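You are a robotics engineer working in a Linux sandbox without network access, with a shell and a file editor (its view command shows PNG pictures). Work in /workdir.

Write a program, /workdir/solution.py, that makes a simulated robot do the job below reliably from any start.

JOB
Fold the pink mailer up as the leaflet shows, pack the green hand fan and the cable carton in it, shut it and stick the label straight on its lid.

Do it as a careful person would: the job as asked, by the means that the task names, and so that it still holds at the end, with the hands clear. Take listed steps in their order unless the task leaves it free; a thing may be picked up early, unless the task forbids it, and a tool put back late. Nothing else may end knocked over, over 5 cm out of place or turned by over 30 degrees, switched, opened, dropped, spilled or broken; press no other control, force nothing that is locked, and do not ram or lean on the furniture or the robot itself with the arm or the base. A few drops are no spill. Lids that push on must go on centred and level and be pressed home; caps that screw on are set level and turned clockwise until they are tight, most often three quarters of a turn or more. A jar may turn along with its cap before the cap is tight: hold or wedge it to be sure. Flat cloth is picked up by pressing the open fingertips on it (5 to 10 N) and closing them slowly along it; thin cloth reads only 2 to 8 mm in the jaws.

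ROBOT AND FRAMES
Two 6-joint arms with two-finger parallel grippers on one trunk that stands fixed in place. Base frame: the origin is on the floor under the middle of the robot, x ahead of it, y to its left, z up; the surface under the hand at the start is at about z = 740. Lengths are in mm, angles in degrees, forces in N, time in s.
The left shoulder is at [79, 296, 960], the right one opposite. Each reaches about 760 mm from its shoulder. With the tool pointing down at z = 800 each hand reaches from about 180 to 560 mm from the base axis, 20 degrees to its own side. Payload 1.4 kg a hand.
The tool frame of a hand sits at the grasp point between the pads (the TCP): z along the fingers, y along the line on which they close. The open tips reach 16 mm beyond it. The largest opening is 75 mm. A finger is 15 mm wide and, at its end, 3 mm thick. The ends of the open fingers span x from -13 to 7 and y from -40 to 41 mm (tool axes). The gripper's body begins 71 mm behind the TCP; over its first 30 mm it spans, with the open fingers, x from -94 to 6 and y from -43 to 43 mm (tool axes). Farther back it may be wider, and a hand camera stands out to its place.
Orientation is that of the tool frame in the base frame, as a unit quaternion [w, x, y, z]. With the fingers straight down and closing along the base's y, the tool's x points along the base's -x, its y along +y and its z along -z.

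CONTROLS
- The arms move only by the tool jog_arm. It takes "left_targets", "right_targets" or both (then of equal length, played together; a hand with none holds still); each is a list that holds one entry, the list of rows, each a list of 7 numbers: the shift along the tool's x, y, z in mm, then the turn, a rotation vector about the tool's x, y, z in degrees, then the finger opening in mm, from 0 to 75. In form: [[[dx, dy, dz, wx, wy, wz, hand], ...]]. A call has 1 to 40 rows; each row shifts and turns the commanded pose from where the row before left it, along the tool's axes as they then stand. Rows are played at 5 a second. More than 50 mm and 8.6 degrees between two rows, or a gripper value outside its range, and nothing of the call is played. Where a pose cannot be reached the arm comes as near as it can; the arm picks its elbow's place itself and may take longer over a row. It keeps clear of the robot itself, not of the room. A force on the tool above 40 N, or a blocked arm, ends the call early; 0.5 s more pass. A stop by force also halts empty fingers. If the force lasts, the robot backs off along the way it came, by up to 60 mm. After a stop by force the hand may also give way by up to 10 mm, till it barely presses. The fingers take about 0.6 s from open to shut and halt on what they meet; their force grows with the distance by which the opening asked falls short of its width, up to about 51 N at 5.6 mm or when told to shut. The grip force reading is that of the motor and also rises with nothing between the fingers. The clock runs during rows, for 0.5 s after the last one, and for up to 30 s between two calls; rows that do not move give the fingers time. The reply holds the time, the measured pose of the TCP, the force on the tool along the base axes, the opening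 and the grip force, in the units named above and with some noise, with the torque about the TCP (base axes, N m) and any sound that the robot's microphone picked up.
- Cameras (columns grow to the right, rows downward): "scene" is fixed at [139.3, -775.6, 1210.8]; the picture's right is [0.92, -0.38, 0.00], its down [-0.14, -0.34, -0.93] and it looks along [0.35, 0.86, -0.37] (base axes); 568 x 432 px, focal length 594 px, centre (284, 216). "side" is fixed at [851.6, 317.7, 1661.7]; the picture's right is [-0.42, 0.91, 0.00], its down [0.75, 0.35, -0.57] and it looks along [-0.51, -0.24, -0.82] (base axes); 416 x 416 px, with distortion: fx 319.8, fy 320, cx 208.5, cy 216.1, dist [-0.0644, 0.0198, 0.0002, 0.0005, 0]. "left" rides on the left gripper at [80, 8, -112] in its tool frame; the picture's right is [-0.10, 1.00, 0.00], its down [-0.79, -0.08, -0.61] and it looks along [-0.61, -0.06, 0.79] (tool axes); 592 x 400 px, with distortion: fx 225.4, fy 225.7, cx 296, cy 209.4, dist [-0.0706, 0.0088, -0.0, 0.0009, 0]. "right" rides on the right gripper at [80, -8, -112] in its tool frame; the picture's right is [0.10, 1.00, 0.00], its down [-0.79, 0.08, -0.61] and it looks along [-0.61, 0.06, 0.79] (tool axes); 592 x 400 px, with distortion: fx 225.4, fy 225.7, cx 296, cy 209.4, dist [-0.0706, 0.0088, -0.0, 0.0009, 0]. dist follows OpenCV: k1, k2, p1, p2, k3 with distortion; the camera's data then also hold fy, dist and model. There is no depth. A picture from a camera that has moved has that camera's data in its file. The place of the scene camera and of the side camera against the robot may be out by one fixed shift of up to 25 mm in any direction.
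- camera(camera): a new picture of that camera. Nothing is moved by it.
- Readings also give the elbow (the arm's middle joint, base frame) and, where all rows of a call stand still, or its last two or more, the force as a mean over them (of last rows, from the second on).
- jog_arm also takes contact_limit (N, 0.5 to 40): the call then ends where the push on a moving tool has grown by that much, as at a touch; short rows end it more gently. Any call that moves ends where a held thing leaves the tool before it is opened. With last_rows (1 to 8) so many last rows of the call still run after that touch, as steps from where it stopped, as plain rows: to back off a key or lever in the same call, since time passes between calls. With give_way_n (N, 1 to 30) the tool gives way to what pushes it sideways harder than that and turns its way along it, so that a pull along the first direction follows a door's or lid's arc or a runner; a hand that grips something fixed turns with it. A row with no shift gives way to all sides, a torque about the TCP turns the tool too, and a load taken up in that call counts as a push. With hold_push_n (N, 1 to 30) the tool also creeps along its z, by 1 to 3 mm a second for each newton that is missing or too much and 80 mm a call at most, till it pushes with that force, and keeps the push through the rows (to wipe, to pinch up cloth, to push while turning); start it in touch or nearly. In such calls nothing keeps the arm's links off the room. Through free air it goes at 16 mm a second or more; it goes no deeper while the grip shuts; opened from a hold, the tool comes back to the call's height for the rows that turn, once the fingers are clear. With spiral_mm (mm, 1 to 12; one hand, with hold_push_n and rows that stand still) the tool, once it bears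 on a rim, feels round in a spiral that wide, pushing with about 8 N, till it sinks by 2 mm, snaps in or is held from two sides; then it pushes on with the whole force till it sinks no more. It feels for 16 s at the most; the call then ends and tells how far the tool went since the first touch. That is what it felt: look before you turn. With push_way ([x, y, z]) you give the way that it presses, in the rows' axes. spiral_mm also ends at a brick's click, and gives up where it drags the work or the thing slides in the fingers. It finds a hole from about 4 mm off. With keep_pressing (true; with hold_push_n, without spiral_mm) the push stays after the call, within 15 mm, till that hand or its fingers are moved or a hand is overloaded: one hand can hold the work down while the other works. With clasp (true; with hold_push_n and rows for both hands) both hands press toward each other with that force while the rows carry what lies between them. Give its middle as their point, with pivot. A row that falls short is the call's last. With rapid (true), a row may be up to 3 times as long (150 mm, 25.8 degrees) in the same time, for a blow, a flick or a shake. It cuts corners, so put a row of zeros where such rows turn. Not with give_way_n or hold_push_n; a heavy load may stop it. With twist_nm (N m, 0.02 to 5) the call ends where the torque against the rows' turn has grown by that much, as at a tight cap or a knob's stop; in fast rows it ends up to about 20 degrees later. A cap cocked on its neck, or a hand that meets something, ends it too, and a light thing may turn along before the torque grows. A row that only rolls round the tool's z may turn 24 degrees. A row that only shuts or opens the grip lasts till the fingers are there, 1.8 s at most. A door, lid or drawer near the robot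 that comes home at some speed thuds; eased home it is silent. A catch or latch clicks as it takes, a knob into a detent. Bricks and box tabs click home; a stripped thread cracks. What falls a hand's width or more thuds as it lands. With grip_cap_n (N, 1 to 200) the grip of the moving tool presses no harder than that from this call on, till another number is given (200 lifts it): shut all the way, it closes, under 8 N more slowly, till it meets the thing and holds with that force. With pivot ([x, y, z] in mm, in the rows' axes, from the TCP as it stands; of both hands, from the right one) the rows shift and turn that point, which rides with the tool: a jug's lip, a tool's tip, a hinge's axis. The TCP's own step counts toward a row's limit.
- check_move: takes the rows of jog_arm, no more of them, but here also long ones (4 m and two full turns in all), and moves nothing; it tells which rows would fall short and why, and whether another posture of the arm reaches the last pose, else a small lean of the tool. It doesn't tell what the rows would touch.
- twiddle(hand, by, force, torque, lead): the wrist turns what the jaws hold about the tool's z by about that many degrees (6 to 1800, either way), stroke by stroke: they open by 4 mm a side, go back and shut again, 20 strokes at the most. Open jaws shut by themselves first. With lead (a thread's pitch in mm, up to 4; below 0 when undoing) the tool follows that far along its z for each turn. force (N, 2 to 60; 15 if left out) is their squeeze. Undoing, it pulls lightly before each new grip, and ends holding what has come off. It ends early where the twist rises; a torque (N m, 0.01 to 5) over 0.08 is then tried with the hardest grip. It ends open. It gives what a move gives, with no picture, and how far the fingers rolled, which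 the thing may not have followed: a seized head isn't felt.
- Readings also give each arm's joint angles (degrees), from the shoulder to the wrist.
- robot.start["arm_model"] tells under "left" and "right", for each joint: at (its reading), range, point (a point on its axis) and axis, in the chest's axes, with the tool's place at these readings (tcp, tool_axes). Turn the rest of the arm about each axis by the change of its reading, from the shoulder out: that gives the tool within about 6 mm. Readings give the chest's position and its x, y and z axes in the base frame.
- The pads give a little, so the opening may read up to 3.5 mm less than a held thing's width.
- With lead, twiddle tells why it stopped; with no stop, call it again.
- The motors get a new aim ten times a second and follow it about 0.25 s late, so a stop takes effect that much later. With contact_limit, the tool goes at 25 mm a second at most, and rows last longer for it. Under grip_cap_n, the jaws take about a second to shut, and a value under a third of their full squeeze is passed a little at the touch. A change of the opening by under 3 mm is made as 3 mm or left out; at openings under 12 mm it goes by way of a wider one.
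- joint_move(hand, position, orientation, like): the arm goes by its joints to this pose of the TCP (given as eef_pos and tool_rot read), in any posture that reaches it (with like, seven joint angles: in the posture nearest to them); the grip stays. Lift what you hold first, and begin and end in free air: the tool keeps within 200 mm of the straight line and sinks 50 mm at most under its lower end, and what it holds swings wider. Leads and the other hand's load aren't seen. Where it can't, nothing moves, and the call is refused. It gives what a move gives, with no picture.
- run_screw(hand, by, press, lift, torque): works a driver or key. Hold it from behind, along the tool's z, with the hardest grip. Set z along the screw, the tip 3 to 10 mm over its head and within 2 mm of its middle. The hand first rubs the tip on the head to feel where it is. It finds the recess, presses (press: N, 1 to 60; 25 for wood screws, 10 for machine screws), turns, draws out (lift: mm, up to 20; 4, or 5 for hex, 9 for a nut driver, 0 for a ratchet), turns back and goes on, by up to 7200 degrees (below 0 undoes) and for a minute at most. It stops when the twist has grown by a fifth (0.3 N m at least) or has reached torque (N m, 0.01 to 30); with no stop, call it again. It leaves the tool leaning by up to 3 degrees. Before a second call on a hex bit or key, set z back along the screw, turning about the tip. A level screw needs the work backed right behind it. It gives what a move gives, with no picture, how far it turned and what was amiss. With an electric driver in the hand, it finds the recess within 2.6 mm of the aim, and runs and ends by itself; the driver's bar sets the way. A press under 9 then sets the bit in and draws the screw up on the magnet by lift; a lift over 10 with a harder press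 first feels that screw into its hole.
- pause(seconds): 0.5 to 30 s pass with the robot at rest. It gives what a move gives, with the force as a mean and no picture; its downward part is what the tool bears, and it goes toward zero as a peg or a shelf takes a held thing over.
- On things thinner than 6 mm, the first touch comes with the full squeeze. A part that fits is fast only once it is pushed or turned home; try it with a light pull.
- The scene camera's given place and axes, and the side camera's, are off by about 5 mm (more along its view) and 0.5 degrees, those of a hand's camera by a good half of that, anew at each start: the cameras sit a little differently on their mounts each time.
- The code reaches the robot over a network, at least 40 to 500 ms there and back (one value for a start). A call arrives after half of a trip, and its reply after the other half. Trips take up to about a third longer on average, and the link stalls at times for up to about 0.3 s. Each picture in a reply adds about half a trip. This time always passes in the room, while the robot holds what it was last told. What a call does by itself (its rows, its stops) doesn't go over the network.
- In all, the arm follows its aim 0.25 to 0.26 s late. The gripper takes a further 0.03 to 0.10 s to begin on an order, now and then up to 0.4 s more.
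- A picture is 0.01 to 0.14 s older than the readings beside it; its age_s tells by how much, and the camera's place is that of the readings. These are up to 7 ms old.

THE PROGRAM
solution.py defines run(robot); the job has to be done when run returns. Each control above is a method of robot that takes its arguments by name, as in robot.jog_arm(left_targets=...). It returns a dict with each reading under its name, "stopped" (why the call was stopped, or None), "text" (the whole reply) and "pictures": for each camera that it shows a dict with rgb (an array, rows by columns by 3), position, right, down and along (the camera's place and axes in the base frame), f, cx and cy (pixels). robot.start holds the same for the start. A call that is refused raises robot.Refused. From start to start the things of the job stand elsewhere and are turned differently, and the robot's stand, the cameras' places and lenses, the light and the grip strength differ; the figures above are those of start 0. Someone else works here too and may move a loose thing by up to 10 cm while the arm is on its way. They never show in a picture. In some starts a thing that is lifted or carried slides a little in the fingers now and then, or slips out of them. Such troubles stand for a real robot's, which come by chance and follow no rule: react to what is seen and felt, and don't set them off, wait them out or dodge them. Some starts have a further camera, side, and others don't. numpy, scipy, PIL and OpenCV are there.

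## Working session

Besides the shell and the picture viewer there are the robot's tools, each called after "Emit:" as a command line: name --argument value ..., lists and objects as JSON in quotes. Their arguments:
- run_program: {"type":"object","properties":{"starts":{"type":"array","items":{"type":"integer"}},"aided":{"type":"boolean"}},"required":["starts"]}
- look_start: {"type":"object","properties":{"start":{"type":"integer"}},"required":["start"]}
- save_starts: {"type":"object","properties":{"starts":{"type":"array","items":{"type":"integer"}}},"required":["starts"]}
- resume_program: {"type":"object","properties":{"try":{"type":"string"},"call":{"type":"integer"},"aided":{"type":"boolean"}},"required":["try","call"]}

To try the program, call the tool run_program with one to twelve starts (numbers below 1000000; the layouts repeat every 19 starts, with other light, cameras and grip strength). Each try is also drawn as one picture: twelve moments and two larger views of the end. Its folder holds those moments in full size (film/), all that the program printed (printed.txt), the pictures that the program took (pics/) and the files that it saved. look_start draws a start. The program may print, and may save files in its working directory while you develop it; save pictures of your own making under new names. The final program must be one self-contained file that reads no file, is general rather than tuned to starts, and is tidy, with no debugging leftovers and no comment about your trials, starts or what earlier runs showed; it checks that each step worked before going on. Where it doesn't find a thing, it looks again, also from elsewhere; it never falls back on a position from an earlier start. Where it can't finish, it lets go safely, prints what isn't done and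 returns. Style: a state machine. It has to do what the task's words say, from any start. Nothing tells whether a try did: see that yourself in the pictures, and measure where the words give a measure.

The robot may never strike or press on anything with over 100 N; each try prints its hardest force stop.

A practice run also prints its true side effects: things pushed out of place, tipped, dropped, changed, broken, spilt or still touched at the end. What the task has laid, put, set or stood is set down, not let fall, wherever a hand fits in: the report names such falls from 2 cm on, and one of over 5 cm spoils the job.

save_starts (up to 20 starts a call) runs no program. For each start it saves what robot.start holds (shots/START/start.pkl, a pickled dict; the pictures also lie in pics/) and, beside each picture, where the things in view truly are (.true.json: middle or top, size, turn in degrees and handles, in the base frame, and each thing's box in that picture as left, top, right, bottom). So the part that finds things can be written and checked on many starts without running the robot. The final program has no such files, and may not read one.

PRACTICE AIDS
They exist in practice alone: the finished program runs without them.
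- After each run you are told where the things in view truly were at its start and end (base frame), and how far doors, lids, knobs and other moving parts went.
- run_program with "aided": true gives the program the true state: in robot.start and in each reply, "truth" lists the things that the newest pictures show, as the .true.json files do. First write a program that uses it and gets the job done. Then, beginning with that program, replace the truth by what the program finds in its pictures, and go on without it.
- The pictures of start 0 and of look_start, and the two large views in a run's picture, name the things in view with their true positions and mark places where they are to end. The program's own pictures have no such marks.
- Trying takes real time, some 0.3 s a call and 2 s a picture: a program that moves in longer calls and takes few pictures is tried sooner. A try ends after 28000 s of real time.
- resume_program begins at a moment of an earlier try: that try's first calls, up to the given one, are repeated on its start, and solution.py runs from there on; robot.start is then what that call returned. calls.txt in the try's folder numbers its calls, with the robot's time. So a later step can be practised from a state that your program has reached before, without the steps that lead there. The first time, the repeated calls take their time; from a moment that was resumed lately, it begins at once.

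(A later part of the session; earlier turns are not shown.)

```bash
cd /workdir; cat p/i_bench.py; cat p/k_run.py p/x_dev.py
```

```text
# ---------------------------------------------------------------- what all the steps share

def sided(hand, w):
    return w if hand == 'left' else w.mirrored()


class Bench:
    """The robot at its table: what it knows of the things there, and its common moves."""

    def __init__(self, robot):
        self.robot = robot
        self.tracker = Tracker(robot.start)
        self.arms = Arms(robot, self.tracker)
        self.fixed = [name for name in robot.start['pictures'] if name not in HANDS]
        self.holding = dict.fromkeys(HANDS)
        self.things = {}
        self.feeder = None

    @property
    def box(self):
        return self.tracker.box()

    def angle(self, hinge):
        return self.tracker.angles()[hinge]

    def surroundings(self, but=None):
        feeder = [block(EYE, (150, -700, TABLE), (1000, 700, TABLE + 80)) if self.feeder is None else block(self.feeder, *FEEDER)]
        return FURNITURE + feeder + [b for name, T in self.things.items() if name != but for b in GOODS[name].blocks(T)]

    def obstacles(self):
        return self.surroundings() + mailer_blocks(self.box, self.tracker.angles())

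    def ease(self, hand, ways, blocks):
        """The least room, in degrees to a joint's end or in mm to the blocks, along ways in the room."""
        Q = np.array([ik(hand, w.pose) for w in ways])
        room = joint_margin(Q).min()
        if room < 0:
            return room - 100
        gaps = clearances(*arm_balls(hand, Q, max(w.grip for w in ways)), blocks)
        gaps[:, 0] += 20
        gaps[:, 1:len(FURNITURE)] -= 12
        return min(room, gaps.min())

    # ------------------------------------------------------------ looking

    def view(self, name):
        return View(name, self.robot.camera(camera=name)['pictures'][name], self.arms.reply)

    def views(self, hand):
        """Pictures of the fixed cameras, of the other hand if it is free, and last of this one."""
        return [self.view(name) for name in self.fixed + [OTHER[hand]] * (self.holding[OTHER[hand]] is None) + [hand]]

    def agrees(self, views):
        agreeing, due = sum(self.tracker.update(view) for view in views)
        return agreeing > max(.6 * due, 20)

    def look(self, hand, views=None):
        """Measure the mailer against a hand; raises Trouble if it is no longer where it was."""
        before = self.box
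        self.tracker.drift()
        if not self.agrees(views or [self.view(hand)]):
            self.find_mailer(views or self.views(hand), 120)
        if distance(before, self.box) > 16 or abs(yaw_of(inv(before) @ self.box)) > 8:
            raise Trouble('the mailer has moved')

    def find_mailer(self, views, reach):
        place = self.tracker.search(views, reach)
        if norm((place - self.tracker.x[Tracker.BOX]) * [1, 1, 3]) > 10:
            self.tracker.place(place, 8)
        return self.agrees(views)

    def check(self, hand, expected):
        """Measure the folds that a hand has worked on; expected holds the angles that they should have now."""
        views, before = self.views(hand), self.tracker.angles()
        for hinge, angle in expected.items():
            self.tracker.expect(hinge, angle)
        trial = copy.deepcopy(self.tracker)
        trial.drift()
        for view in views:
            trial.update(view)
        for hinge, angle in expected.items():
            self.tracker.expect(hinge, trial.scan(views, hinge, min(before[hinge], angle) - 9, max(before[hinge], angle) + 16))
        self.look(hand, views)

    def require(self, hinge, least):
        if self.angle(hinge) < least:
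            raise Trouble(f'the {hinge} fold stands at {self.angle(hinge):.0f} degrees')

    def locate(self, name, views=()):
        """Find the label or one of the goods, from more and more places."""
        hand = 'right' if name == 'label' else 'left'
        views = list(views) or self.views(hand)
        for w in [None] + LOOKOUTS:
            if w:
                self.arms.travel(hand, sided(hand, w), self.obstacles())
                views = views[-3:] + [self.view(hand)]
            found = find_label(self.tracker, views) if name == 'label' else find_goods(self.tracker, views, name)
            if found is not None:
                return found
        raise Trouble(f'the {name} is not to be seen')

    # ------------------------------------------------------------ moving about the mailer

    def placed(self, hand, w):
        """A way of the left hand in the mailer's frame, as it is for this hand in the room."""
        return sided(hand, w).moved(self.box)

    def goto(self, hand, w):
        self.arms.travel(hand, self.placed(hand, w), self.obstacles())

    def approach(self, hand, w):
        self.goto(hand, w)
        self.look(hand)

    def do(self, hand, ways, step=12., **options):
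        self.arms.follow({hand: [self.placed(hand, w) for w in ways]}, step, **options)

    def steer(self, hand, ways):
        """Go through ways one by one, each led by as much as the loaded arm has lagged before."""
        lead = np.zeros(3)
        for w in ways:
            w = self.placed(hand, w)
            self.arms.follow({hand: [w.moved(shift(*lead))]}, 8)
            lag = apply(w.pose, TIP) - apply(self.arms.where(hand), TIP)
            lead = np.clip(lead + .7 * lag, -25, 25)
        return lead

    def hold(self, hand, w):
        """Press the mailer down; a way with open fingers first shuts them on a wall."""
        if self.holding[hand] is w:
            return
        self.let_go(hand)
        self.approach(hand, Way(shift(z=62 if w.grip else 25) @ w.pose, w.grip))
        self.holding[hand] = w
        if w.grip:
            self.do(hand, [Way(shift(z=50) @ w.pose, w.grip), Way(w.pose, w.grip)] + [Way(w.pose)] * 7 + [w.gripping(0)], 10, grip_cap_n=30)
            if self.arms.width(hand) < 1:
                raise Trouble(f'the {hand} hand has missed the wall')
        else:
            self.do(hand, [Way(shift(z=-1) @ w.pose), w], 10)

    def let_go(self, hand):
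        held, self.holding[hand] = self.holding[hand], None
        if held is not None:
            here = Way(self.arms.where(hand))
            wide = here.gripping(max(held.grip - 4, 0))
            ways = [here, wide, wide, wide, wide.moved(shift(z=65))] if held.grip else [here, here.moved(shift(z=30))]
            self.arms.follow({hand: ways}, grip_cap_n=200)

    def step_aside(self, *hands):
        for hand in hands:
            self.let_go(hand)
        for hand in hands:
            self.goto(hand, ASIDE)

    def bring(self, goal, slack=9.):
        """Have the mailer lie at this pose."""
        for _ in range(4):
            off = inv(goal) @ self.box
            if max(abs(off[0, 3]), abs(off[1, 3]) / 2, 2 * abs(yaw_of(off))) < slack:
                return
            self.drag(goal)
        raise Trouble('the mailer will not slide into place')

    def edge_spots(self, hand):
        """Where a fingertip can press sideways against the mailer."""
        if f'{hand} outer' in self.tracker.locked:
            return [(0, 115), (30, 115), (-30, 115)]
        poses = panel_poses(EYE, self.tracker.angles())
        return [(X, Y) for panel, spots in EDGE_SPOTS.items() for X, Y in spots
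                if apply(poses[f'{hand} {panel}'], (X, Y * SIDE[hand], 0))[2] < 7]

    def drag(self, goal):
        """Slide the mailer toward a pose, clamped between two fingertips that face each other."""
        def best(hand, spot):
            options = [sided(hand, at_edge(spot, camera, 3.5)) for camera in (180, 205, 230, 255, 155)]
            path = [blend(self.box, goal, t) for t in np.linspace(0, 1, 5)]
            return max(((min(15, self.ease(hand, [w.moved(T) for T in path], self.surroundings())), w) for w in options),
                       key=lambda option: option[0])

        pairs = [(best('left', a), best('right', b)) for a in self.edge_spots('left') for b in self.edge_spots('right') if a[0] == b[0]]
        print('ease', [[round(e) for e, _ in p] for p in pairs])  # dev
        if not pairs:
            raise Trouble('the mailer offers no edges to slide it by')
        fingers = {h: w for h, (_, w) in zip(HANDS, max(pairs, key=lambda pair: min(pair[0][0], pair[1][0])))}

        def off(hand, out, up):
            return Way(self.box @ shift(0, out * SIDE[hand], up) @ fingers[hand].pose)

        for hand in HANDS:
            self.let_go(hand)
        for hand in HANDS:
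            self.arms.travel(hand, off(hand, 10, 30), self.obstacles())
            self.look(hand)
        path = [blend(self.box, goal, t) for t in np.linspace(0, 1, 7)]
        self.arms.follow({h: [off(h, 9, 8), off(h, 8, -3), w.moved(path[0])] for h, w in fingers.items()}, 8)
        self.arms.follow({h: [w.moved(T) for T in path] for h, w in fingers.items()}, 12)
        self.tracker.place((*goal[:2, 3], yaw_of(goal)), 7)
        lead = dict.fromkeys(HANDS, np.zeros(3))
        for _ in range(4):
            lags = [(goal @ w.pose - self.arms.where(h))[:2, 3] for h, w in fingers.items()]
            lags = [np.array([lag[0], np.mean(lags, 0)[1], 0]) for lag in lags]
            if max(map(norm, lags)) < 4:
                break
            lead = {h: lead[h] + lag for h, lag in zip(HANDS, lags)}
            self.arms.follow({h: [w.moved(shift(*lead[h]) @ goal)] for h, w in fingers.items()}, 6)
        here = {h: Way(self.arms.where(h)) for h in HANDS}
        self.arms.follow({h: [w.moved(shift(0, 8 * SIDE[h], up)) for up in (0, 35)] for h, w in here.items()})
        self.find_mailer(self.views('left'), 40)


STATES = ('survey', 'clear_table', 'lift_wing', 'raise_front_wall', 'raise_back_wall', 'crease_back_wall', 'crease_front_wall',
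          'fold_right_ears', 'right_walls', 'roll_right_side', 'flatten_wing', 'fold_left_ears', 'roll_left_side', 'pack',
          'fold_wings', 'bend_tuck', 'shut_lid', 'peel_label', 'stick_label', 'press_label')
TRIES = 4


def work(job, state):
    """Run the states; one that meets trouble is tried again. Returns the state at which the work has ended."""
    failures = Counter()
    while state != 'done' and failures[state] < TRIES:
        try:
            state = getattr(job, state)()
        except (Trouble, job.robot.Refused) as trouble:
            print(f'{state}: {trouble}')
            failures[state] += 1
            try:
                job.recover()
            except (Trouble, job.robot.Refused) as trouble:
                print(f'while recovering: {trouble}')
    return state


def run(robot):
    state = work(Job(robot), STATES[0])
    if state == 'done':
        print('The mailer is folded, packed, shut and labelled.')
    else:
        print('Not done:', ', '.join(name.replace('_', ' ') for name in STATES[STATES.index(state):]))

# ================================================================ development only
import pickle, glob, os, traceback, builtins, sys, time
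np.set_printoptions(suppress=True, precision=1, linewidth=200)
SHORT = {h: (h[0].upper() + {'front ear': 'fe', 'back ear': 'be'}.get(h.split(' ', 1)[1], h.split()[-1][:3]) if ' ' in h else h) for h in HINGES}
LONG = {v: k for k, v in SHORT.items()}
DRY = False; RESUME = False; STOP = None; GUARD = True; PEEK = True
OUT = []
def print(*a):
    line = ' '.join(map(str, a)); OUT.append(line)
    if DRY: builtins.print(line) if DRY > 1 or ':' in line else 0
    else: open('dev.txt', 'a').write(line + '\n')


def truth_of(reply):
    out = {}
    for t in reply.get('truth', []):
        n = t['name'].replace('pink mailer ', '')
        for a, b in ((' wall top', ' top'), (' lid wing', ' wing'), (' wall', ''), (' flap', ''), ('pink mailer', 'box'), ('green hand ', ''), ('cable ', '')):
            n = n.replace(a, b)
        out[n] = t
    return out


class Spy:
    def __init__(s, robot):
        s.robot, s.start, s.Refused, s.n, s.log, s.ang, s.seen, s.tbox, s.things, s.job, s.state = robot, robot.start, robot.Refused, 0, [], dict(FLAT), {}, None, {}, None, ''
        s.note(robot.start)

    def note(s, r):
        tr = truth_of(r); s.things.update(tr); s.seen.update({k: s.n for k in tr})
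        s.ang = {k: tr[k]['now'] if k in tr and 'now' in tr[k] else s.ang[k] for k in HINGES}
        if 'box' in tr: s.tbox = [*tr['box']['centre'], wrap(tr['box']['yaw'] + 90), tr['box']['tilt']]

    def fresh(s, k): return s.seen.get(k, -9) >= s.n - 4

    def thing(s, n):
        if n not in s.things: return ''
        t = s.things[n]; B = on_table(*np.array(s.tbox)[[0, 1, 3]]); return f"{n}{'' if s.fresh(n) else '?'}{apply(inv(B), t['centre']).round()} yaw{wrap(t['yaw'] - s.tbox[3]):.0f} tilt{t['tilt']}"

    def __getattr__(s, name):
        def call(**kw):
            r = getattr(s.robot, name)(**kw); s.n += 1; s.note(r); j = s.job
            ex = [x for x in r['text'].split('\n') if x and not x.startswith(('left_', 'right_', 'time', 'chest', 'stops so', 'left joints', 'right joints'))]
            if ex and name != 'camera': print('  NOTE', s.n, ex)
            f = sys._getframe(1); stack = []
            while f and f.f_code.co_name != 'work': stack.append(f.f_code.co_name); f = f.f_back
            if not DRY: s.log.append(dict(n=s.n, call=name, kw=kw, r=r, ang=s.ang, seen={k for k in s.seen if s.seen[k] == s.n}, tbox=s.tbox, x=j.tracker.x.copy(), P=j.tracker.P.copy() if name == 'camera' else None,
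                              locked=set(j.tracker.locked), aim=dict(j.arms.aim), arms={k: v for k, v in j.arms.reply.items() if k != 'pictures'}, stack=stack[::-1], things=dict(s.things)))
            return r
        return call


class Dev(Job):
    def report(s, tag, names=None):
        spy, A = s.robot, s.tracker.angles(); names = names or [k for k in HINGES if k not in s.tracker.locked and max(abs(spy.ang[k]), abs(A[k])) > 3]
        if spy.tbox is None: return print(f'#{spy.n} {tag}', s.tracker.x[Tracker.BOX], *[f'{SHORT[k]}={A[k]:.0f}' for k in names])
        tb = np.array(spy.tbox)[[0, 1, 3]]
        print(f'#{spy.n} {tag}', *[f"{SHORT[k]}={A[k]:.0f}/{spy.ang[k]:.0f}{'' if spy.fresh(k) else '?'}" for k in names], f"box{tb.round()} err{s.tracker.x[Tracker.BOX] - tb}" + (f' TILT{spy.tbox[4]}' if spy.tbox[4] > 1 else '') + '?' * (not spy.fresh('box')))

    def agrees(s, views):
        fits = [s.tracker.update(v) for v in views]; a, d = sum(fits)
        if any(x < .7 * y for x, y in fits) or a < 40: print('  weak', s.robot.n, *[f'{v.name[:2]}{x}/{y}' for v, (x, y) in zip(views, fits)])
        return a > max(.6 * d, 20)

    def check(s, hand, expected):
        s.robot.log and s.robot.log[-1].update(expected=expected)
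        try: super().check(hand, expected)
        finally:
            s.report('check', list(expected)); spy = s.robot
            for k in HINGES:
                if spy.tbox and spy.fresh(k) and k not in s.tracker.locked and abs(spy.ang[k] - s.angle(k)) > 8:
                    print(f'  VISION {SHORT[k]} {s.angle(k):.0f} is {spy.ang[k]:.0f}')
                    if GUARD: s.tracker.expect(k, spy.ang[k], 3)

    def put(s, T, height):
        name = s.carried[0]; super().put(T, height)
        if PEEK and not DRY: s.views('left'); print('  put', s.robot.thing(name), s.robot.things.get(name, {}).get('centre'))

    def recover(s):
        print('  at', s.robot.n, s.robot.log[-1]['stack'] if s.robot.log else '', 'w', s.arms.width('left'), s.arms.width('right'))
        if PEEK and not DRY: [s.view(c) for c in (*s.fixed, *HANDS)]
        s.report('trouble'); super().recover(); s.report('recovered')


def wrapped(name):
    def state(s):
        spy = s.robot; spy.state = name
        if not DRY:
            plain = lambda o: {k: ({a: b for a, b in v.items() if a != 'pictures'} if k == 'reply' else v) for k, v in o.__dict__.items() if k not in ('robot', 'tracker', 'arms')}
            d = dict(state=name, job=plain(s), tracker=plain(s.tracker), arms=plain(s.arms), spy={k: getattr(spy, k) for k in ('n', 'ang', 'tbox', 'things', 'seen')})
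            SNAPS[spy.n] = freeze(copy.deepcopy(d)); SNAPS[spy.n]['key'] = key_of(s.arms.reply)
        s.report(f'== {name} t={s.arms.reply["time_s"]:.0f}')
        if name == STOP: return 'done'
        return getattr(Job, name)(s)
    return state
for _name in STATES: setattr(Dev, _name, wrapped(_name))
SNAPS = {}
def key_of(r): return [*np.round(r['left_eef_pos'], 1), *np.round(r['right_eef_pos'], 1)]


TUPLES = {c.__name__: c for c in (Way, Block)}
def freeze(o):
    if type(o).__name__ in TUPLES: return {'__t': type(o).__name__, 'v': freeze(list(o))}
    if isinstance(o, dict): return {k: freeze(v) for k, v in o.items()}
    return type(o)(freeze(v) for v in o) if type(o) in (list, tuple) else o
def thaw(o):
    if isinstance(o, dict): return TUPLES[o['__t']](*thaw(o['v'])) if '__t' in o else {k: thaw(v) for k, v in o.items()}
    return type(o)(thaw(v) for v in o) if type(o) in (list, tuple) else o


def run(robot):
    spy = Spy(robot); state = STATES[0]
    if RESUME:
        d = thaw(pickle.load(open(glob.glob(f'/workdir/runs/{RESUME[0]}_*')[0] + '/snaps.pkl', 'rb'))[RESUME[1]]); state = d['state']
        j = Dev.__new__(Dev); j.robot = spy; j.tracker = Tracker.__new__(Tracker); j.arms = Arms.__new__(Arms); j.arms.robot, j.arms.tracker = spy, j.tracker
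        j.__dict__.update(d['job']); j.tracker.__dict__.update(d['tracker']); j.arms.__dict__.update(d['arms']); spy.__dict__.update(d['spy'])
        j.holding = {h: w and next(v for k, v in globals().items() if k.startswith('HOLD_') and norm(v.point - w.point) < 12) for h, w in j.holding.items()}
    else: j = Dev(spy)
    spy.job = j
    try: state = work(j, state)
    except Exception: print('CRASH:', traceback.format_exc()[-900:])
    finally:
        j.report('end'); print(*[spy.thing(n) for n in ('fan', 'carton', 'label')])
        builtins.print(state, spy.state, f't={j.arms.reply["time_s"]:.0f}', sum(':' in l and 'NOTE' not in l for l in OUT), 'troubles')
        if not DRY: pickle.dump(spy.log, open('log.pkl', 'wb')); pickle.dump(SNAPS, open('snaps.pkl', 'wb'))
    return j
```

```bash
cd /workdir; sed -n 1,260p p/j_job.py
```

```text
# ---------------------------------------------------------------- the job

class Job(Bench):
    """Each state is a method that does one step, checks it and returns the name of the next state."""

    def __init__(self, robot):
        super().__init__(robot)
        self.table = np.zeros(GRID.shape[:2], bool)
        self.stations = {}
        self.carried = None
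        self.packed = []

    # ------------------------------------------------------------ getting ready

    def survey(self):
        """Look over the table, and learn the errors of the arms and the cameras from the blank's outline."""
        tracker, views = self.tracker, [self.view(name) for name in self.fixed]
        self.feeder, self.things = None, {}
        for w in [LOOKOUTS[0], *CLOSE_LOOKS, LOOKOUTS[1]]:
            for hand in sorted(HANDS, key=lambda h: -SIDE[h] * self.arms.reading(h)[1, 3]):
                self.arms.travel(hand, sided(hand, w), self.surroundings())
                views.append(self.view(hand))
        views += [self.view(name) for name in self.fixed]
        votes = tracker.from_above(views, lambda v: v.evidence('mailer'), CARD)
        place, share = match_shape(votes, [p.outline for p in PANELS.values()], np.arange(-60, 61, 4), 30)
        tracker.place(place, 30)
        agreeing, due = sum(tracker.update(view, tracker.search([view], 0)) for view in views)
        if share < .8 or agreeing < .6 * due:
            raise Trouble('the mailer is not to be seen')
        things = {name: self.locate(name, views) for name in GOODS}
        self.feeder, self.things = self.locate('label', views), things
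        self.plan_work(views)
        return 'clear_table'

    def plan_work(self, views):
        """Map the table and choose where the mailer is to lie: near the robot while the back wall is folded, so that
        the lid is in reach; far enough on the table for the front wall to be held down; farther out for the rest."""
        bare = self.tracker.from_above(views, lambda v: v.table, 0) > .2
        covered = self.footprint([apply(self.box, shape) for shape in PANEL_SHAPES]
                                 + [apply(T, hull) for name, T in self.things.items() for hull in GOODS[name].looks])
        edge = GRID[np.argmax((bare & (norm(GRID - (500, 0)) < 560)).sum(1) > 40), 0, 0]
        self.table = (cv2.morphologyEx(bare | covered, cv2.MORPH_CLOSE, np.ones((13, 13))) > 0) & (GRID[..., 0] > edge)
        early = [at_edge((-30, 280), 180), HOLD_FLAP]
        self.stations = {'near': self.station(320, early), 'front': self.station(np.clip(edge + 110, 320, 395), early),
                         'far': self.station(365, RIGHT_SIDE_WAYS)}
        print('edge', edge, [T[:2, 3] for T in self.stations.values()])  # dev

    def station(self, x, ways):
        """A pose of the mailer at x, so far to the left that the label's feeder leaves the right hand room for these ways."""
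        for y in range(10, 131, 10):
            T = on_table(x, y, 0)
            balls = [arm_balls('right', ik('right', T @ w.mirrored().pose), w.grip) for w in ways]
            balls.append((apply(T, EDGE_POINTS)[None], np.zeros(len(EDGE_POINTS))))
            if min(clearances(*b, [block(self.feeder, *FEEDER)]).min() for b in balls) > 14:
                break
        return T

    @staticmethod
    def footprint(shapes):
        covered = np.zeros(GRID.shape[:2], np.uint8)
        for shape in shapes:
            cv2.fillPoly(covered, [cv2.convexHull(np.int32(cells_of(shape)[:, ::-1]))], 1)
        return covered

    def work_area(self):
        """The cells of the table that the mailer and the left hand will pass over."""
        stations = list(self.stations.values())
        path = [blend(self.box, stations[0], t) for t in np.linspace(0, 1, 6)]
        area = self.footprint([apply(T, shape) for T in stations + path for shape in PANEL_SHAPES])
        for w in [w.moved(T) for T in stations for w in LOW_WAYS] + [LOW_WAYS[-1].moved(T) for T in path]:
            for *centre, radius in np.vstack([FINGER_BALLS + [0, w.grip / 2, 0, 0], TOOL_BALLS]):
                centre = apply(w.pose, centre)
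                if centre[2] - radius < TABLE + 45:
                    cv2.circle(area, cells_of(centre)[::-1].tolist(), int(radius / CELL) + 1, 1, -1)
        return area > 0

    @staticmethod
    def room(name, places, taken):
        """How far a thing is from the taken cells, in each of some places."""
        free = cv2.distanceTransform(np.uint8(~taken), cv2.DIST_L2, 3) * CELL
        rim = np.vstack([dense(hull[::2, :2], 0) for hull in GOODS[name].looks])
        return np.array([free[tuple(cells_of(apply(T, rim)).T)].min() for T in places])

    def graspable(self, name, grasp, T):
        w = grasp.moved(T)
        return self.ease('left', [w, w.moved(shift(z=60))], self.surroundings(name)) > 4

    def packing_pose(self, name, T):
        """The thing's frame, turned if it has two like ends, in which it can be taken as it has to be for packing."""
        goods = GOODS[name]
        frames = [T @ pose(rot('z', turn)) for turn in goods.turns]
        return next((T for T in frames if self.graspable(name, goods.grasp(180, goods.lean), T)), None)

    def clear_table(self):
        """Move the goods out of the way of the folding, to where they can be taken for packing."""
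        area = self.work_area()
        for name in sorted(GOODS, key=lambda name: norm(self.things[name][:3, 3] - shoulder('left'))):
            T = self.things[name]
            if self.room(name, [T], area)[0] < 10 or self.packing_pose(name, T) is None:
                self.park(name, area)
        return 'lift_wing'

    def park(self, name, area):
        goods = GOODS[name]
        options = [goods.grasp(camera, tilt, sideways) for sideways in (0, 8, -8, 15, -15) for tilt in (0, 20, 35) for camera in (180, 0)]
        for _ in range(3):
            T = self.things[name]
            grasps = [grasp for grasp in options if self.graspable(name, grasp, T)]
            if grasps:
                break
            self.pull(name)
        others = self.footprint([apply(T, hull) for other, T in self.things.items() if other != name for hull in GOODS[other].looks])
        places = [on_table(x, y, yaw) for x in range(230, 620, 20) for y in range(100, 640, 20) for yaw in range(0, 360, 30)]
        room = self.room(name, places, area | ~self.table | (cv2.dilate(others, np.ones((7, 7))) > 0))
        merit = np.minimum(room, 36) - [.03 * distance(T, place) for place in places]
        for i in np.argsort(-merit):
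            if room[i] > 0 and self.packing_pose(name, places[i]) is not None:
                for grasp in grasps:
                    if self.graspable(name, grasp, places[i]):
                        print('park', name, places[i][:2, 3], round(yaw_of(places[i])), room[i])  # dev
                        self.pick(name, grasp)
                        self.put(places[i], 45)
                        self.things[name] = places[i]
                        self.sight(name)
                        return
        raise Trouble(f'there is no place to park the {name}')

    # ------------------------------------------------------------ handling the goods

    def sight(self, name):
        """Measure a thing against the left hand; raises Trouble if it is no longer where it was."""
        before, view = self.things[name], self.view('left')
        self.things[name], share = fit_goods(self.tracker, [view], name, before)
        print('sight', name, round(share, 2), (inv(before) @ self.things[name])[:2, 3])  # dev
        if share < .35 or distance(before, self.things[name]) > 22:
            self.things[name] = self.locate(name)
            raise Trouble(f'the {name} has moved')

    def pull(self, name):
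        """Draw a thing nearer with the shut fingers hooked over its far side."""
        goods = GOODS[name]

        def hook(beyond, z, tilt):
            spot = apply(self.things[name], (goods.spot[0] / 2, 0, 0))
            azimuth = azimuth_of(spot - shoulder('left'))
            across = abs(sind(azimuth - yaw_of(self.things[name])))
            out = rot('z', azimuth) @ [goods.width / 2 / max(across, .5) + beyond, 0, z]
            return way(spot + out, lean(azimuth + 180, tilt, azimuth + 90))

        low = goods.looks[-1][:, 2].max() - 11
        tilt = next((t for t in range(25, 62, 3) if joint_margin(ik('left', hook(22, low - 4, t).pose)) > 3), 60)
        self.arms.travel('left', hook(16, low + 45, tilt), self.obstacles())
        self.sight(name)
        end = hook(-135, 6, max(tilt - 25, 10))
        self.arms.follow({'left': [hook(19, low + 15, tilt), hook(19, low, tilt), hook(-25, 7, tilt), end, hook(-105, 70, tilt - 15)]}, 8)
        self.things[name] = self.locate(name)

    def pick(self, name, grasp):
        goods, arms = GOODS[name], self.arms
        arms.travel('left', grasp.moved(shift(z=60) @ self.things[name]), self.obstacles())
        self.sight(name)
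        w = grasp.moved(self.things[name])
        arms.follow({'left': [w.moved(shift(z=35)), w] + [w.gripping(0)] * 7}, 10, grip_cap_n=35)
        if abs(arms.width('left') - goods.width + 1) > 5:
            raise Trouble(f'the fingers have missed the {name}')
        self.carried = name, grasp, self.things.pop(name)
        balls = goods.balls()
        arms.load['left'] = np.c_[apply(inv(grasp.pose), balls[:, :3]), balls[:, 3]]
        arms.follow({'left': [w.gripping(0).moved(shift(z=45))]})

    def put(self, T, height):
        (name, grasp, _), arms = self.carried, self.arms
        w = grasp.gripping(0).moved(T)
        arms.travel('left', w.moved(shift(z=height)), self.obstacles(), 30)
        arms.follow({'left': [w.moved(shift(z=15)), w, w]}, 10)
        self.carried, arms.load['left'] = None, NO_LOAD
        free = w.gripping(GOODS[name].width + 9)
        arms.follow({'left': [free] * 4 + [free.moved(shift(z=height + 15))]}, 10, grip_cap_n=200)

    # ------------------------------------------------------------ front wall and back wall

    def edge_height(self, hand, edge):
        T = panel_poses(EYE, self.tracker.angles())[f'{hand} {edge.panel}']
        return apply(T, (edge.spot[0], edge.spot[1] * SIDE[hand], 0))[2]

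    def lift_edge(self, hand, edge, expected):
        """Press a pad against a cut edge and carry the panel up by it, till the fold has taken a set."""
        for _ in range(4):
            rest = self.edge_height(hand, edge)
            if rest > edge.enough:
                return
            rest *= rest > 4
            depth = min(rest, 9)
            push = edge.push * (1 - depth / 20)
            self.approach(hand, Way(shift(z=28) @ edge.way(rest, 0, 10, depth).pose, 50))
            self.do(hand, [Way(shift(z=12) @ edge.way(rest, 0, 8, depth).pose, 50), edge.way(rest, 0, 5, depth),
                           edge.way(rest, push, 0, depth)], 8)
            for rise in (3, 9):
                self.do(hand, [edge.way(rest + rise, push, 0, depth)], 3)
            self.do(hand, [edge.way(rise, push * np.interp(rise, [35, 80], [1, .45]), 0, depth)
                           for rise in np.arange(rest + 11, edge.top + 1, 4)], 8)
            back = [edge.way(.5 * edge.top, .4 * push, 0, depth), Way(edge.way(.35 * edge.top, 0, 14, depth).pose, 50)]
            self.do(hand, back + [back[-1].moved(shift(z=30))])
            self.check(hand, expected)
        if self.edge_height(hand, edge) <= edge.enough:
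            raise Trouble(f'the {hand} {edge.panel} will not come up')

    def lift_wing(self):
        """Bend a wing up, as a handle for the lid."""
        self.bring(self.stations['near'])
        self.hold('right', HOLD_LID)
        self.lift_edge('left', WING_EDGE, {'left wing': 22})
        return 'raise_front_wall'

    def swing_lid(self, wall, top):
        """Take the wing between the pads and swing the lid up about the front wall's fold or the back wall's."""
        swivel = np.clip((self.box[0, 3] - 330) / 5, 0, 14)

        def swung(angle):
            return wing_pinch(**{wall: angle}, swivel=swivel)

        pinch, last = swung(0), swung(.4 * top)
        self.approach('left', under_wing(186, 25, swivel))
        self.do('left', [under_wing(Y, z, swivel) for Y, z in ((180, 3), (140, 3), (128, 20))], 10)
        self.do('left', [Way(pinch.pose @ shift(y=1.5 - grip / 2), grip) for grip in (30, 20, 10)] + [pinch] * 8, grip_cap_n=9)
        if self.arms.width('left') < 1:
            raise Trouble('the fingers have missed the wing')
        self.do('left', map(swung, np.linspace(0, top, 7)))
        self.do('left', map(swung, np.linspace(top, .4 * top, 5)))
        wide = Way(last.pose @ shift(y=15), 40)
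        self.do('left', [last.gripping(40), wide, wide, wide.backed(45), wide.backed(45).moved(shift(y=45))], grip_cap_n=200)

    def raise_front_wall(self):
        if self.angle('front') < 15:
            self.bring(self.stations['front'])
            self.hold('right', HOLD_FRONT)
            self.swing_lid('front', 68)
            self.let_go('right')
            self.check('left', {'front': 22, 'left wing': 22})
            self.require('front', 15)
        return 'raise_back_wall'

    def raise_back_wall(self):
        if self.angle('back') < 20:
            self.bring(self.stations['near'])
            self.hold('right', HOLD_BASE)
            self.swing_lid('back', 80)
            self.check('left', {'back': 29, 'lid': 0, 'left wing': 22})
            self.require('back', 20)
        return 'crease_back_wall'

    def crease_back_wall(self):
        """Fold the back wall far over and press it, so that it springs back to upright."""
        self.bring(self.stations['near'], 14)
        self.hold('right', HOLD_FLAP)
        rest = self.angle('back') + .6 * self.angle('lid')
        self.approach('left', under_lid(rest - 11, 105))
        self.do('left', [under_lid(a) for a in np.linspace(rest - 11, 135, 11)] + [on_back_wall(135, 3)], 15)
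        self.do('left', [on_back_wall(148, 16)])
```

```bash
cd /workdir; sed -n 260,520p p/j_job.py
```

```text
        self.do('left', [on_back_wall(148, 16)])
        self.robot.pause(seconds=6)
        self.do('left', [on_back_wall(135, 3), *map(under_lid, np.linspace(135, 68, 7)), under_lid(68, 105)], 15)
        self.check('left', {'back': 86, 'lid': 0, 'left back ear': -15, 'right back ear': -15})
        self.require('back', 77)
        return 'crease_front_wall'

    def crease_front_wall(self):
        self.bring(self.stations['far'])
        self.hold('right', HOLD_FLAP)
        rest = self.angle('front')
        start = on_front_wall(rest).moved(shift(x=-10))
        self.approach('left', start.moved(shift(z=20)))
        self.do('left', [start] + [on_front_wall(a, np.interp(a, [30, 60], [4.5, 3])) for a in np.linspace(rest, 135, 14)])
        self.do('left', [on_front_wall(150, 15)])
        self.robot.pause(seconds=6)
        self.do('left', [*map(on_front_wall, (140, 120, 100, 80, 66)), on_front_wall(66).moved(shift(z=35))])
        self.check('left', {'front': 86, 'left front ear': -7, 'right front ear': -7})
        self.require('front', 77)
        return 'fold_right_ears'

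    # ------------------------------------------------------------ ears and side walls

    def fold_ears(self, hand):
        for wall in ('front', 'back'):
            ear, upright = f'{hand} {wall} ear', self.angle(wall)
            if self.angle(ear) < 68:
                start = self.angle(ear) - 12
                self.approach(hand, on_ear(wall, upright, start).moved(shift(0, 25, 15)))
                self.do(hand, [on_ear(wall, upright, a) for a in np.linspace(start, 165, 15)])
                back = [on_ear(wall, upright, a).moved(shift(z=30 * (wall == 'back'))) for a in (145, 125, 105, 85, 62)]
                self.do(hand, back + [back[-1].backed(50)])
                self.check(hand, {ear: 80} if wall in self.tracker.locked else {ear: 80, wall: upright - 6})
                self.require(ear, 68)

    def fold_right_ears(self):
        self.bring(self.stations['far'], 20)
        if self.holding['left'] is None:
            self.step_aside('right')
        self.hold('left', HOLD_SIDE)
        self.fold_ears('right')
        return 'right_walls'

    def right_walls(self):
        """The ears have drawn their walls outward: push these upright again."""
        self.hold('left', HOLD_SIDE)
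        Y = -50 if self.box[1, 3] < 45 else 25
        start = on_front_wall(62, 0, Y).moved(shift(x=-6))
        self.approach('right', start.moved(shift(z=20)))
        self.do('right', [start, *(on_front_wall(*key, Y) for key in ((80, 1), (92, 1), (80, 0))), start, start.moved(shift(z=30))], 5)
        self.approach('right', under_lid(66, 105))
        self.do('right', [*map(under_lid, (66, 80, 88, 88, 80)), under_lid(76, 105)], 8)
        self.check('right', {'front': 86, 'back': 87})
        self.require('front', 82)
        self.require('back', 82)
        return 'roll_right_side'

    def roll_side(self, hand):
        """Raise the side wall, roll its inner half over the ears and press its tabs into their slots."""
        clicks = self.arms.clicks
        self.lift_edge(hand, FLAP_EDGE, {f'{hand} top': 14, f'{hand} inner': 5})
        self.approach(hand, FLAP_UP[0].moved(shift(z=25)))
        self.do(hand, FLAP_UP, 10)
        self.do(hand, FLAP_OVER, 8)
        self.do(hand, FLAP_IN, 5)
        for _ in range(5):
            self.do(hand, [AT_FOOT.gripping(0)] * 6, grip_cap_n=40)
            if self.arms.width(hand) < 12:
                break
            self.do(hand, [AT_FOOT.gripping(self.arms.width(hand) + 5)] * 3)
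        else:
            raise Trouble(f'the {hand} side wall is jammed')
        slack = AT_FOOT.gripping(self.arms.width(hand) + 1.3)
        self.do(hand, [slack] * 5 + [slack.pushing(3, 0, -10)] * 3, 8, grip_cap_n=200)
        self.do(hand, [astride(95, 16, 125, down=5)] * 2 + [astride(95, 98, 125)], 10)
        folds = {'outer': 90, 'top': 86, 'inner': 94, 'front ear': 90, 'back ear': 90}
        for panel, angle in folds.items():
            self.tracker.expect(f'{hand} {panel}', angle, 2)
        self.approach(hand, ON_TOP.moved(shift(z=20)))
        self.do(hand, [ON_TOP] + [ON_TOP.pushing(0, 0, -f) for f in (8, 8, 26, 26, 26, 0)] + [ON_TOP.moved(shift(z=30))], 10)
        if self.arms.clicks < clicks + 2:
            raise Trouble(f'the tabs of the {hand} side wall have not clicked')
        self.tracker.lock({'front': 88, 'back': 88, **{f'{hand} {panel}': angle for panel, angle in folds.items()}})

    def roll_right_side(self):
        self.hold('left', HOLD_SIDE)
        self.roll_side('right')
        return 'flatten_wing'

    def flatten_wing(self):
        """The wing that served as a handle would stand in the way of the left side wall."""
        self.hold('right', HOLD_WALL)
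        self.let_go('left')
        start = on_wing(self.angle('left wing') + 14)
        self.approach('left', start)
        self.do('left', [start, *map(on_wing, (10, -10, -35, -10, 10, 25))], 8)
        self.check('left', {'left wing': -2})
        if self.angle('left wing') > 10:
            raise Trouble('the left wing is still bent')
        return 'fold_left_ears'

    def fold_left_ears(self):
        self.hold('right', HOLD_WALL)
        self.fold_ears('left')
        return 'roll_left_side'

    def roll_left_side(self):
        self.hold('right', HOLD_WALL)
        self.roll_side('left')
        return 'pack'

    # ------------------------------------------------------------ packing and shutting

    def pack(self):
        self.step_aside('right', 'left')
        for name, goods in GOODS.items():
            if name not in self.packed:
                self.look('left')
                if self.packing_pose(name, self.things[name]) is None:
                    self.park(name, self.footprint([apply(self.box, shape * 1.1) for shape in PANEL_SHAPES[:4]]) > 0)
                self.things[name] = self.packing_pose(name, self.things[name])
                self.pick(name, goods.grasp(180, goods.lean))
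                self.put(self.box @ goods.packed, 95)
                self.packed.append(name)
        return 'fold_wings'

    def fold_wings(self):
        for hand in ('right', 'left'):
            wing = f'{hand} wing'
            if self.angle(wing) < 84:
                self.step_aside(OTHER[hand], hand)
                self.hold(OTHER[hand], HOLD_CORNER)
                start = behind_wing(self.angle(wing) - 14)
                self.approach(hand, start.moved(shift(3, 28, 5)))
                self.do(hand, [start] + [behind_wing(a, 1.5) for a in np.linspace(5, 176, 14)] + [behind_wing(176, 2)] * 3)
                self.do(hand, [*map(behind_wing, (160, 140, 120, 105, 90, 75, 62)), behind_wing(62).backed(40)])
                self.check(hand, {wing: 93, 'lid': -3})
                self.require(wing, 84)
        self.step_aside('left')
        return 'bend_tuck'

    def bend_tuck(self):
        if self.angle('tuck') < 30:
            self.hold('right', HOLD_RIM)
            self.approach('left', tuck_pinch(0, 40).moved(shift(y=100)))
            self.do('left', [tuck_pinch(0, 40)] + [tuck_pinch(0)] * 7, grip_cap_n=20)
            if self.arms.width('left') < 1:
                raise Trouble('the fingers have missed the tuck')
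            wide = tuck_pinch(40, 36)
            self.do('left', [*map(tuck_pinch, np.linspace(0, 80, 7))])
            self.do('left', [tuck_pinch(60), tuck_pinch(40), wide, wide, wide.backed(50)], grip_cap_n=200)
            self.check('left', {'tuck': 40, 'lid': 0})
            self.require('tuck', 30)
        return 'shut_lid'

    def shut_lid(self):
        """Bend the tuck under, carry the lid down till the tuck is behind the front wall, and press it home."""
        self.hold('right', HOLD_RIM)
        self.goto('left', TUCK_OVER[0].moved(shift(x=6, z=10)))
        self.do('left', TUCK_OVER + toward(TUCK_OVER[-1], LID_DOWN[0], 8), 8)
        lead = self.steer('left', LID_DOWN + LID_DOWN[-1:])
        self.do('left', toward(LID_DOWN[-1].moved(shift(*lead)), LID_HOME[0], 7), 8)
        self.do('left', LID_HOME[1:], 8)
        self.do('left', [on_lid(90, 24, 0), on_lid(90, 24, 0).moved(shift(x=-5, z=60))], 8)
        self.check('left', {'lid': 90, 'tuck': 89})
        self.require('lid', 85)
        self.tracker.lock({'back': 90, 'lid': 90, 'tuck': 89, 'left wing': 92, 'right wing': 92})
        return 'peel_label'

    # ------------------------------------------------------------ the label

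    def label_grip(self):
        """Tilt and swivel of the pinch that leaves the most room, at the feeder and over the lid."""
        def room(grip):
            ways = [label_pinch(*grip, 32).moved(self.feeder @ shift(x=x)) for x in (-32, 0)]
            ways += [label_pinch(*grip).moved(T) for T in (peeled(self.feeder, 20, 20), self.box @ ON_LID)]
            return min(self.ease('right', ways, FURNITURE), 8) - abs(grip[1]) / 20 - abs(grip[0] - 32) / 8
        return max(((tilt, swivel) for tilt in (32, 38, 26) for swivel in range(-36, 25, 6)), key=room)

    def peel_label(self):
        """Take the label by a corner of its free end and roll that corner up, so that it peels off its backing."""
        arms = self.arms
        self.step_aside('right', 'left')
        self.look('right')
        grip = self.label_grip()
        print('grip', grip)  # dev
        arms.travel('right', label_pinch(*grip, 32).moved(self.feeder @ shift(x=-36)), self.obstacles())
        view = self.view('right')
        label, agreeing = fit_label(view.pic, self.tracker.camera(view), self.feeder)
        print('label', agreeing, (inv(self.feeder) @ label)[:3, 3], to_rotvec((inv(self.feeder) @ label)[:3, :3]))  # dev
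        if agreeing < 35:
            self.feeder = self.locate('label')
            raise Trouble('the label has moved')
        self.feeder = label
        arms.follow({'right': [label_pinch(*grip, 32).moved(label @ shift(x=x)) for x in (-30, 3)]}, 8)
        pinch = label_pinch(*grip)
        arms.follow({'right': [label_pinch(*grip, width).moved(label) for width in (22, 12)] + [pinch.moved(label)] * 6}, 8, grip_cap_n=200)
        arms.follow({'right': [pinch.moved(peeled(label, *key)) for key in ((10, 0), (10, 0), (20, 3), (20, 3), (20, 20), (20, 20))]}, 4, 3)
        arms.follow({'right': [pinch.moved(peeled(label, *key)) for key in ((10, 50), (0, 75))]}, 8, 3)
        self.pinch = pinch
        return 'stick_label'

    def stick_label(self):
        """Lay the label down, hold it with the other hand and draw the fingers off it."""
        arms, pinch = self.arms, self.pinch
        arms.travel('right', pinch.moved(shift(z=70) @ self.box @ ON_LID), self.obstacles(), 25)
        self.look('right')
        self.views('left')  # dev
        spot = self.box @ ON_LID
        arms.follow({'right': [pinch.moved(shift(z=z) @ spot) for z in (30, 15, 6, 0, -3, -3)]}, 5)
        self.goto('left', on_label(35, 0).moved(shift(z=25)))
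        self.do('left', [on_label(35, 0), on_label(35, 0, 8)], 8)
        free = Way(pinch.pose @ shift(y=-4), 10).moved(spot)
        arms.follow({'right': [free] * 4 + [free.moved(shift(*step)) for step in ((-15, 0, 2), (-35, 0, 8), (-45, 0, 40))]}, 5)
        self.do('left', [on_label(35, 0), on_label(35, 0).moved(shift(z=25))])
        return 'press_label'

    def press_label(self):
        self.step_aside('right')
        for X in (33, 0, -33):
            spots = [(X, Y) for Y in (0, 33, -33)]
            self.do('left', [w for spot in spots for w in (on_label(*spot).moved(shift(z=14)), on_label(*spot), on_label(*spot, 7),
                                                           on_label(*spot, 7), on_label(*spot), on_label(*spot).moved(shift(z=14)))], 10)
        self.step_aside('left')
        self.look('left', self.views('left'))
        return 'done'

    # ------------------------------------------------------------ after trouble

    def recover(self):
        """Set down what is carried, free the hands and look at everything anew."""
        arms = self.arms
        if self.carried and arms.width('left') > 10:
            name, _, T = self.carried
            self.put(T, 45)
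            self.things[name] = T
        self.carried, arms.load['left'] = None, NO_LOAD
        for hand in sorted(HANDS, key=lambda h: self.holding[h] is not None):
            if self.holding[hand] is None:
                free = Way(arms.where(hand), min(75, arms.width(hand) + 14) if arms.width(hand) > 1 else 0)
                arms.follow({hand: [free] * 3}, grip_cap_n=200)
            self.let_go(hand)
        if self.feeder is not None:
            self.step_aside(*HANDS)
            self.find_mailer(self.views('left'), 160)
            for name in GOODS:
                if name not in self.packed and name not in self.things:
                    self.things[name] = self.locate(name)
```

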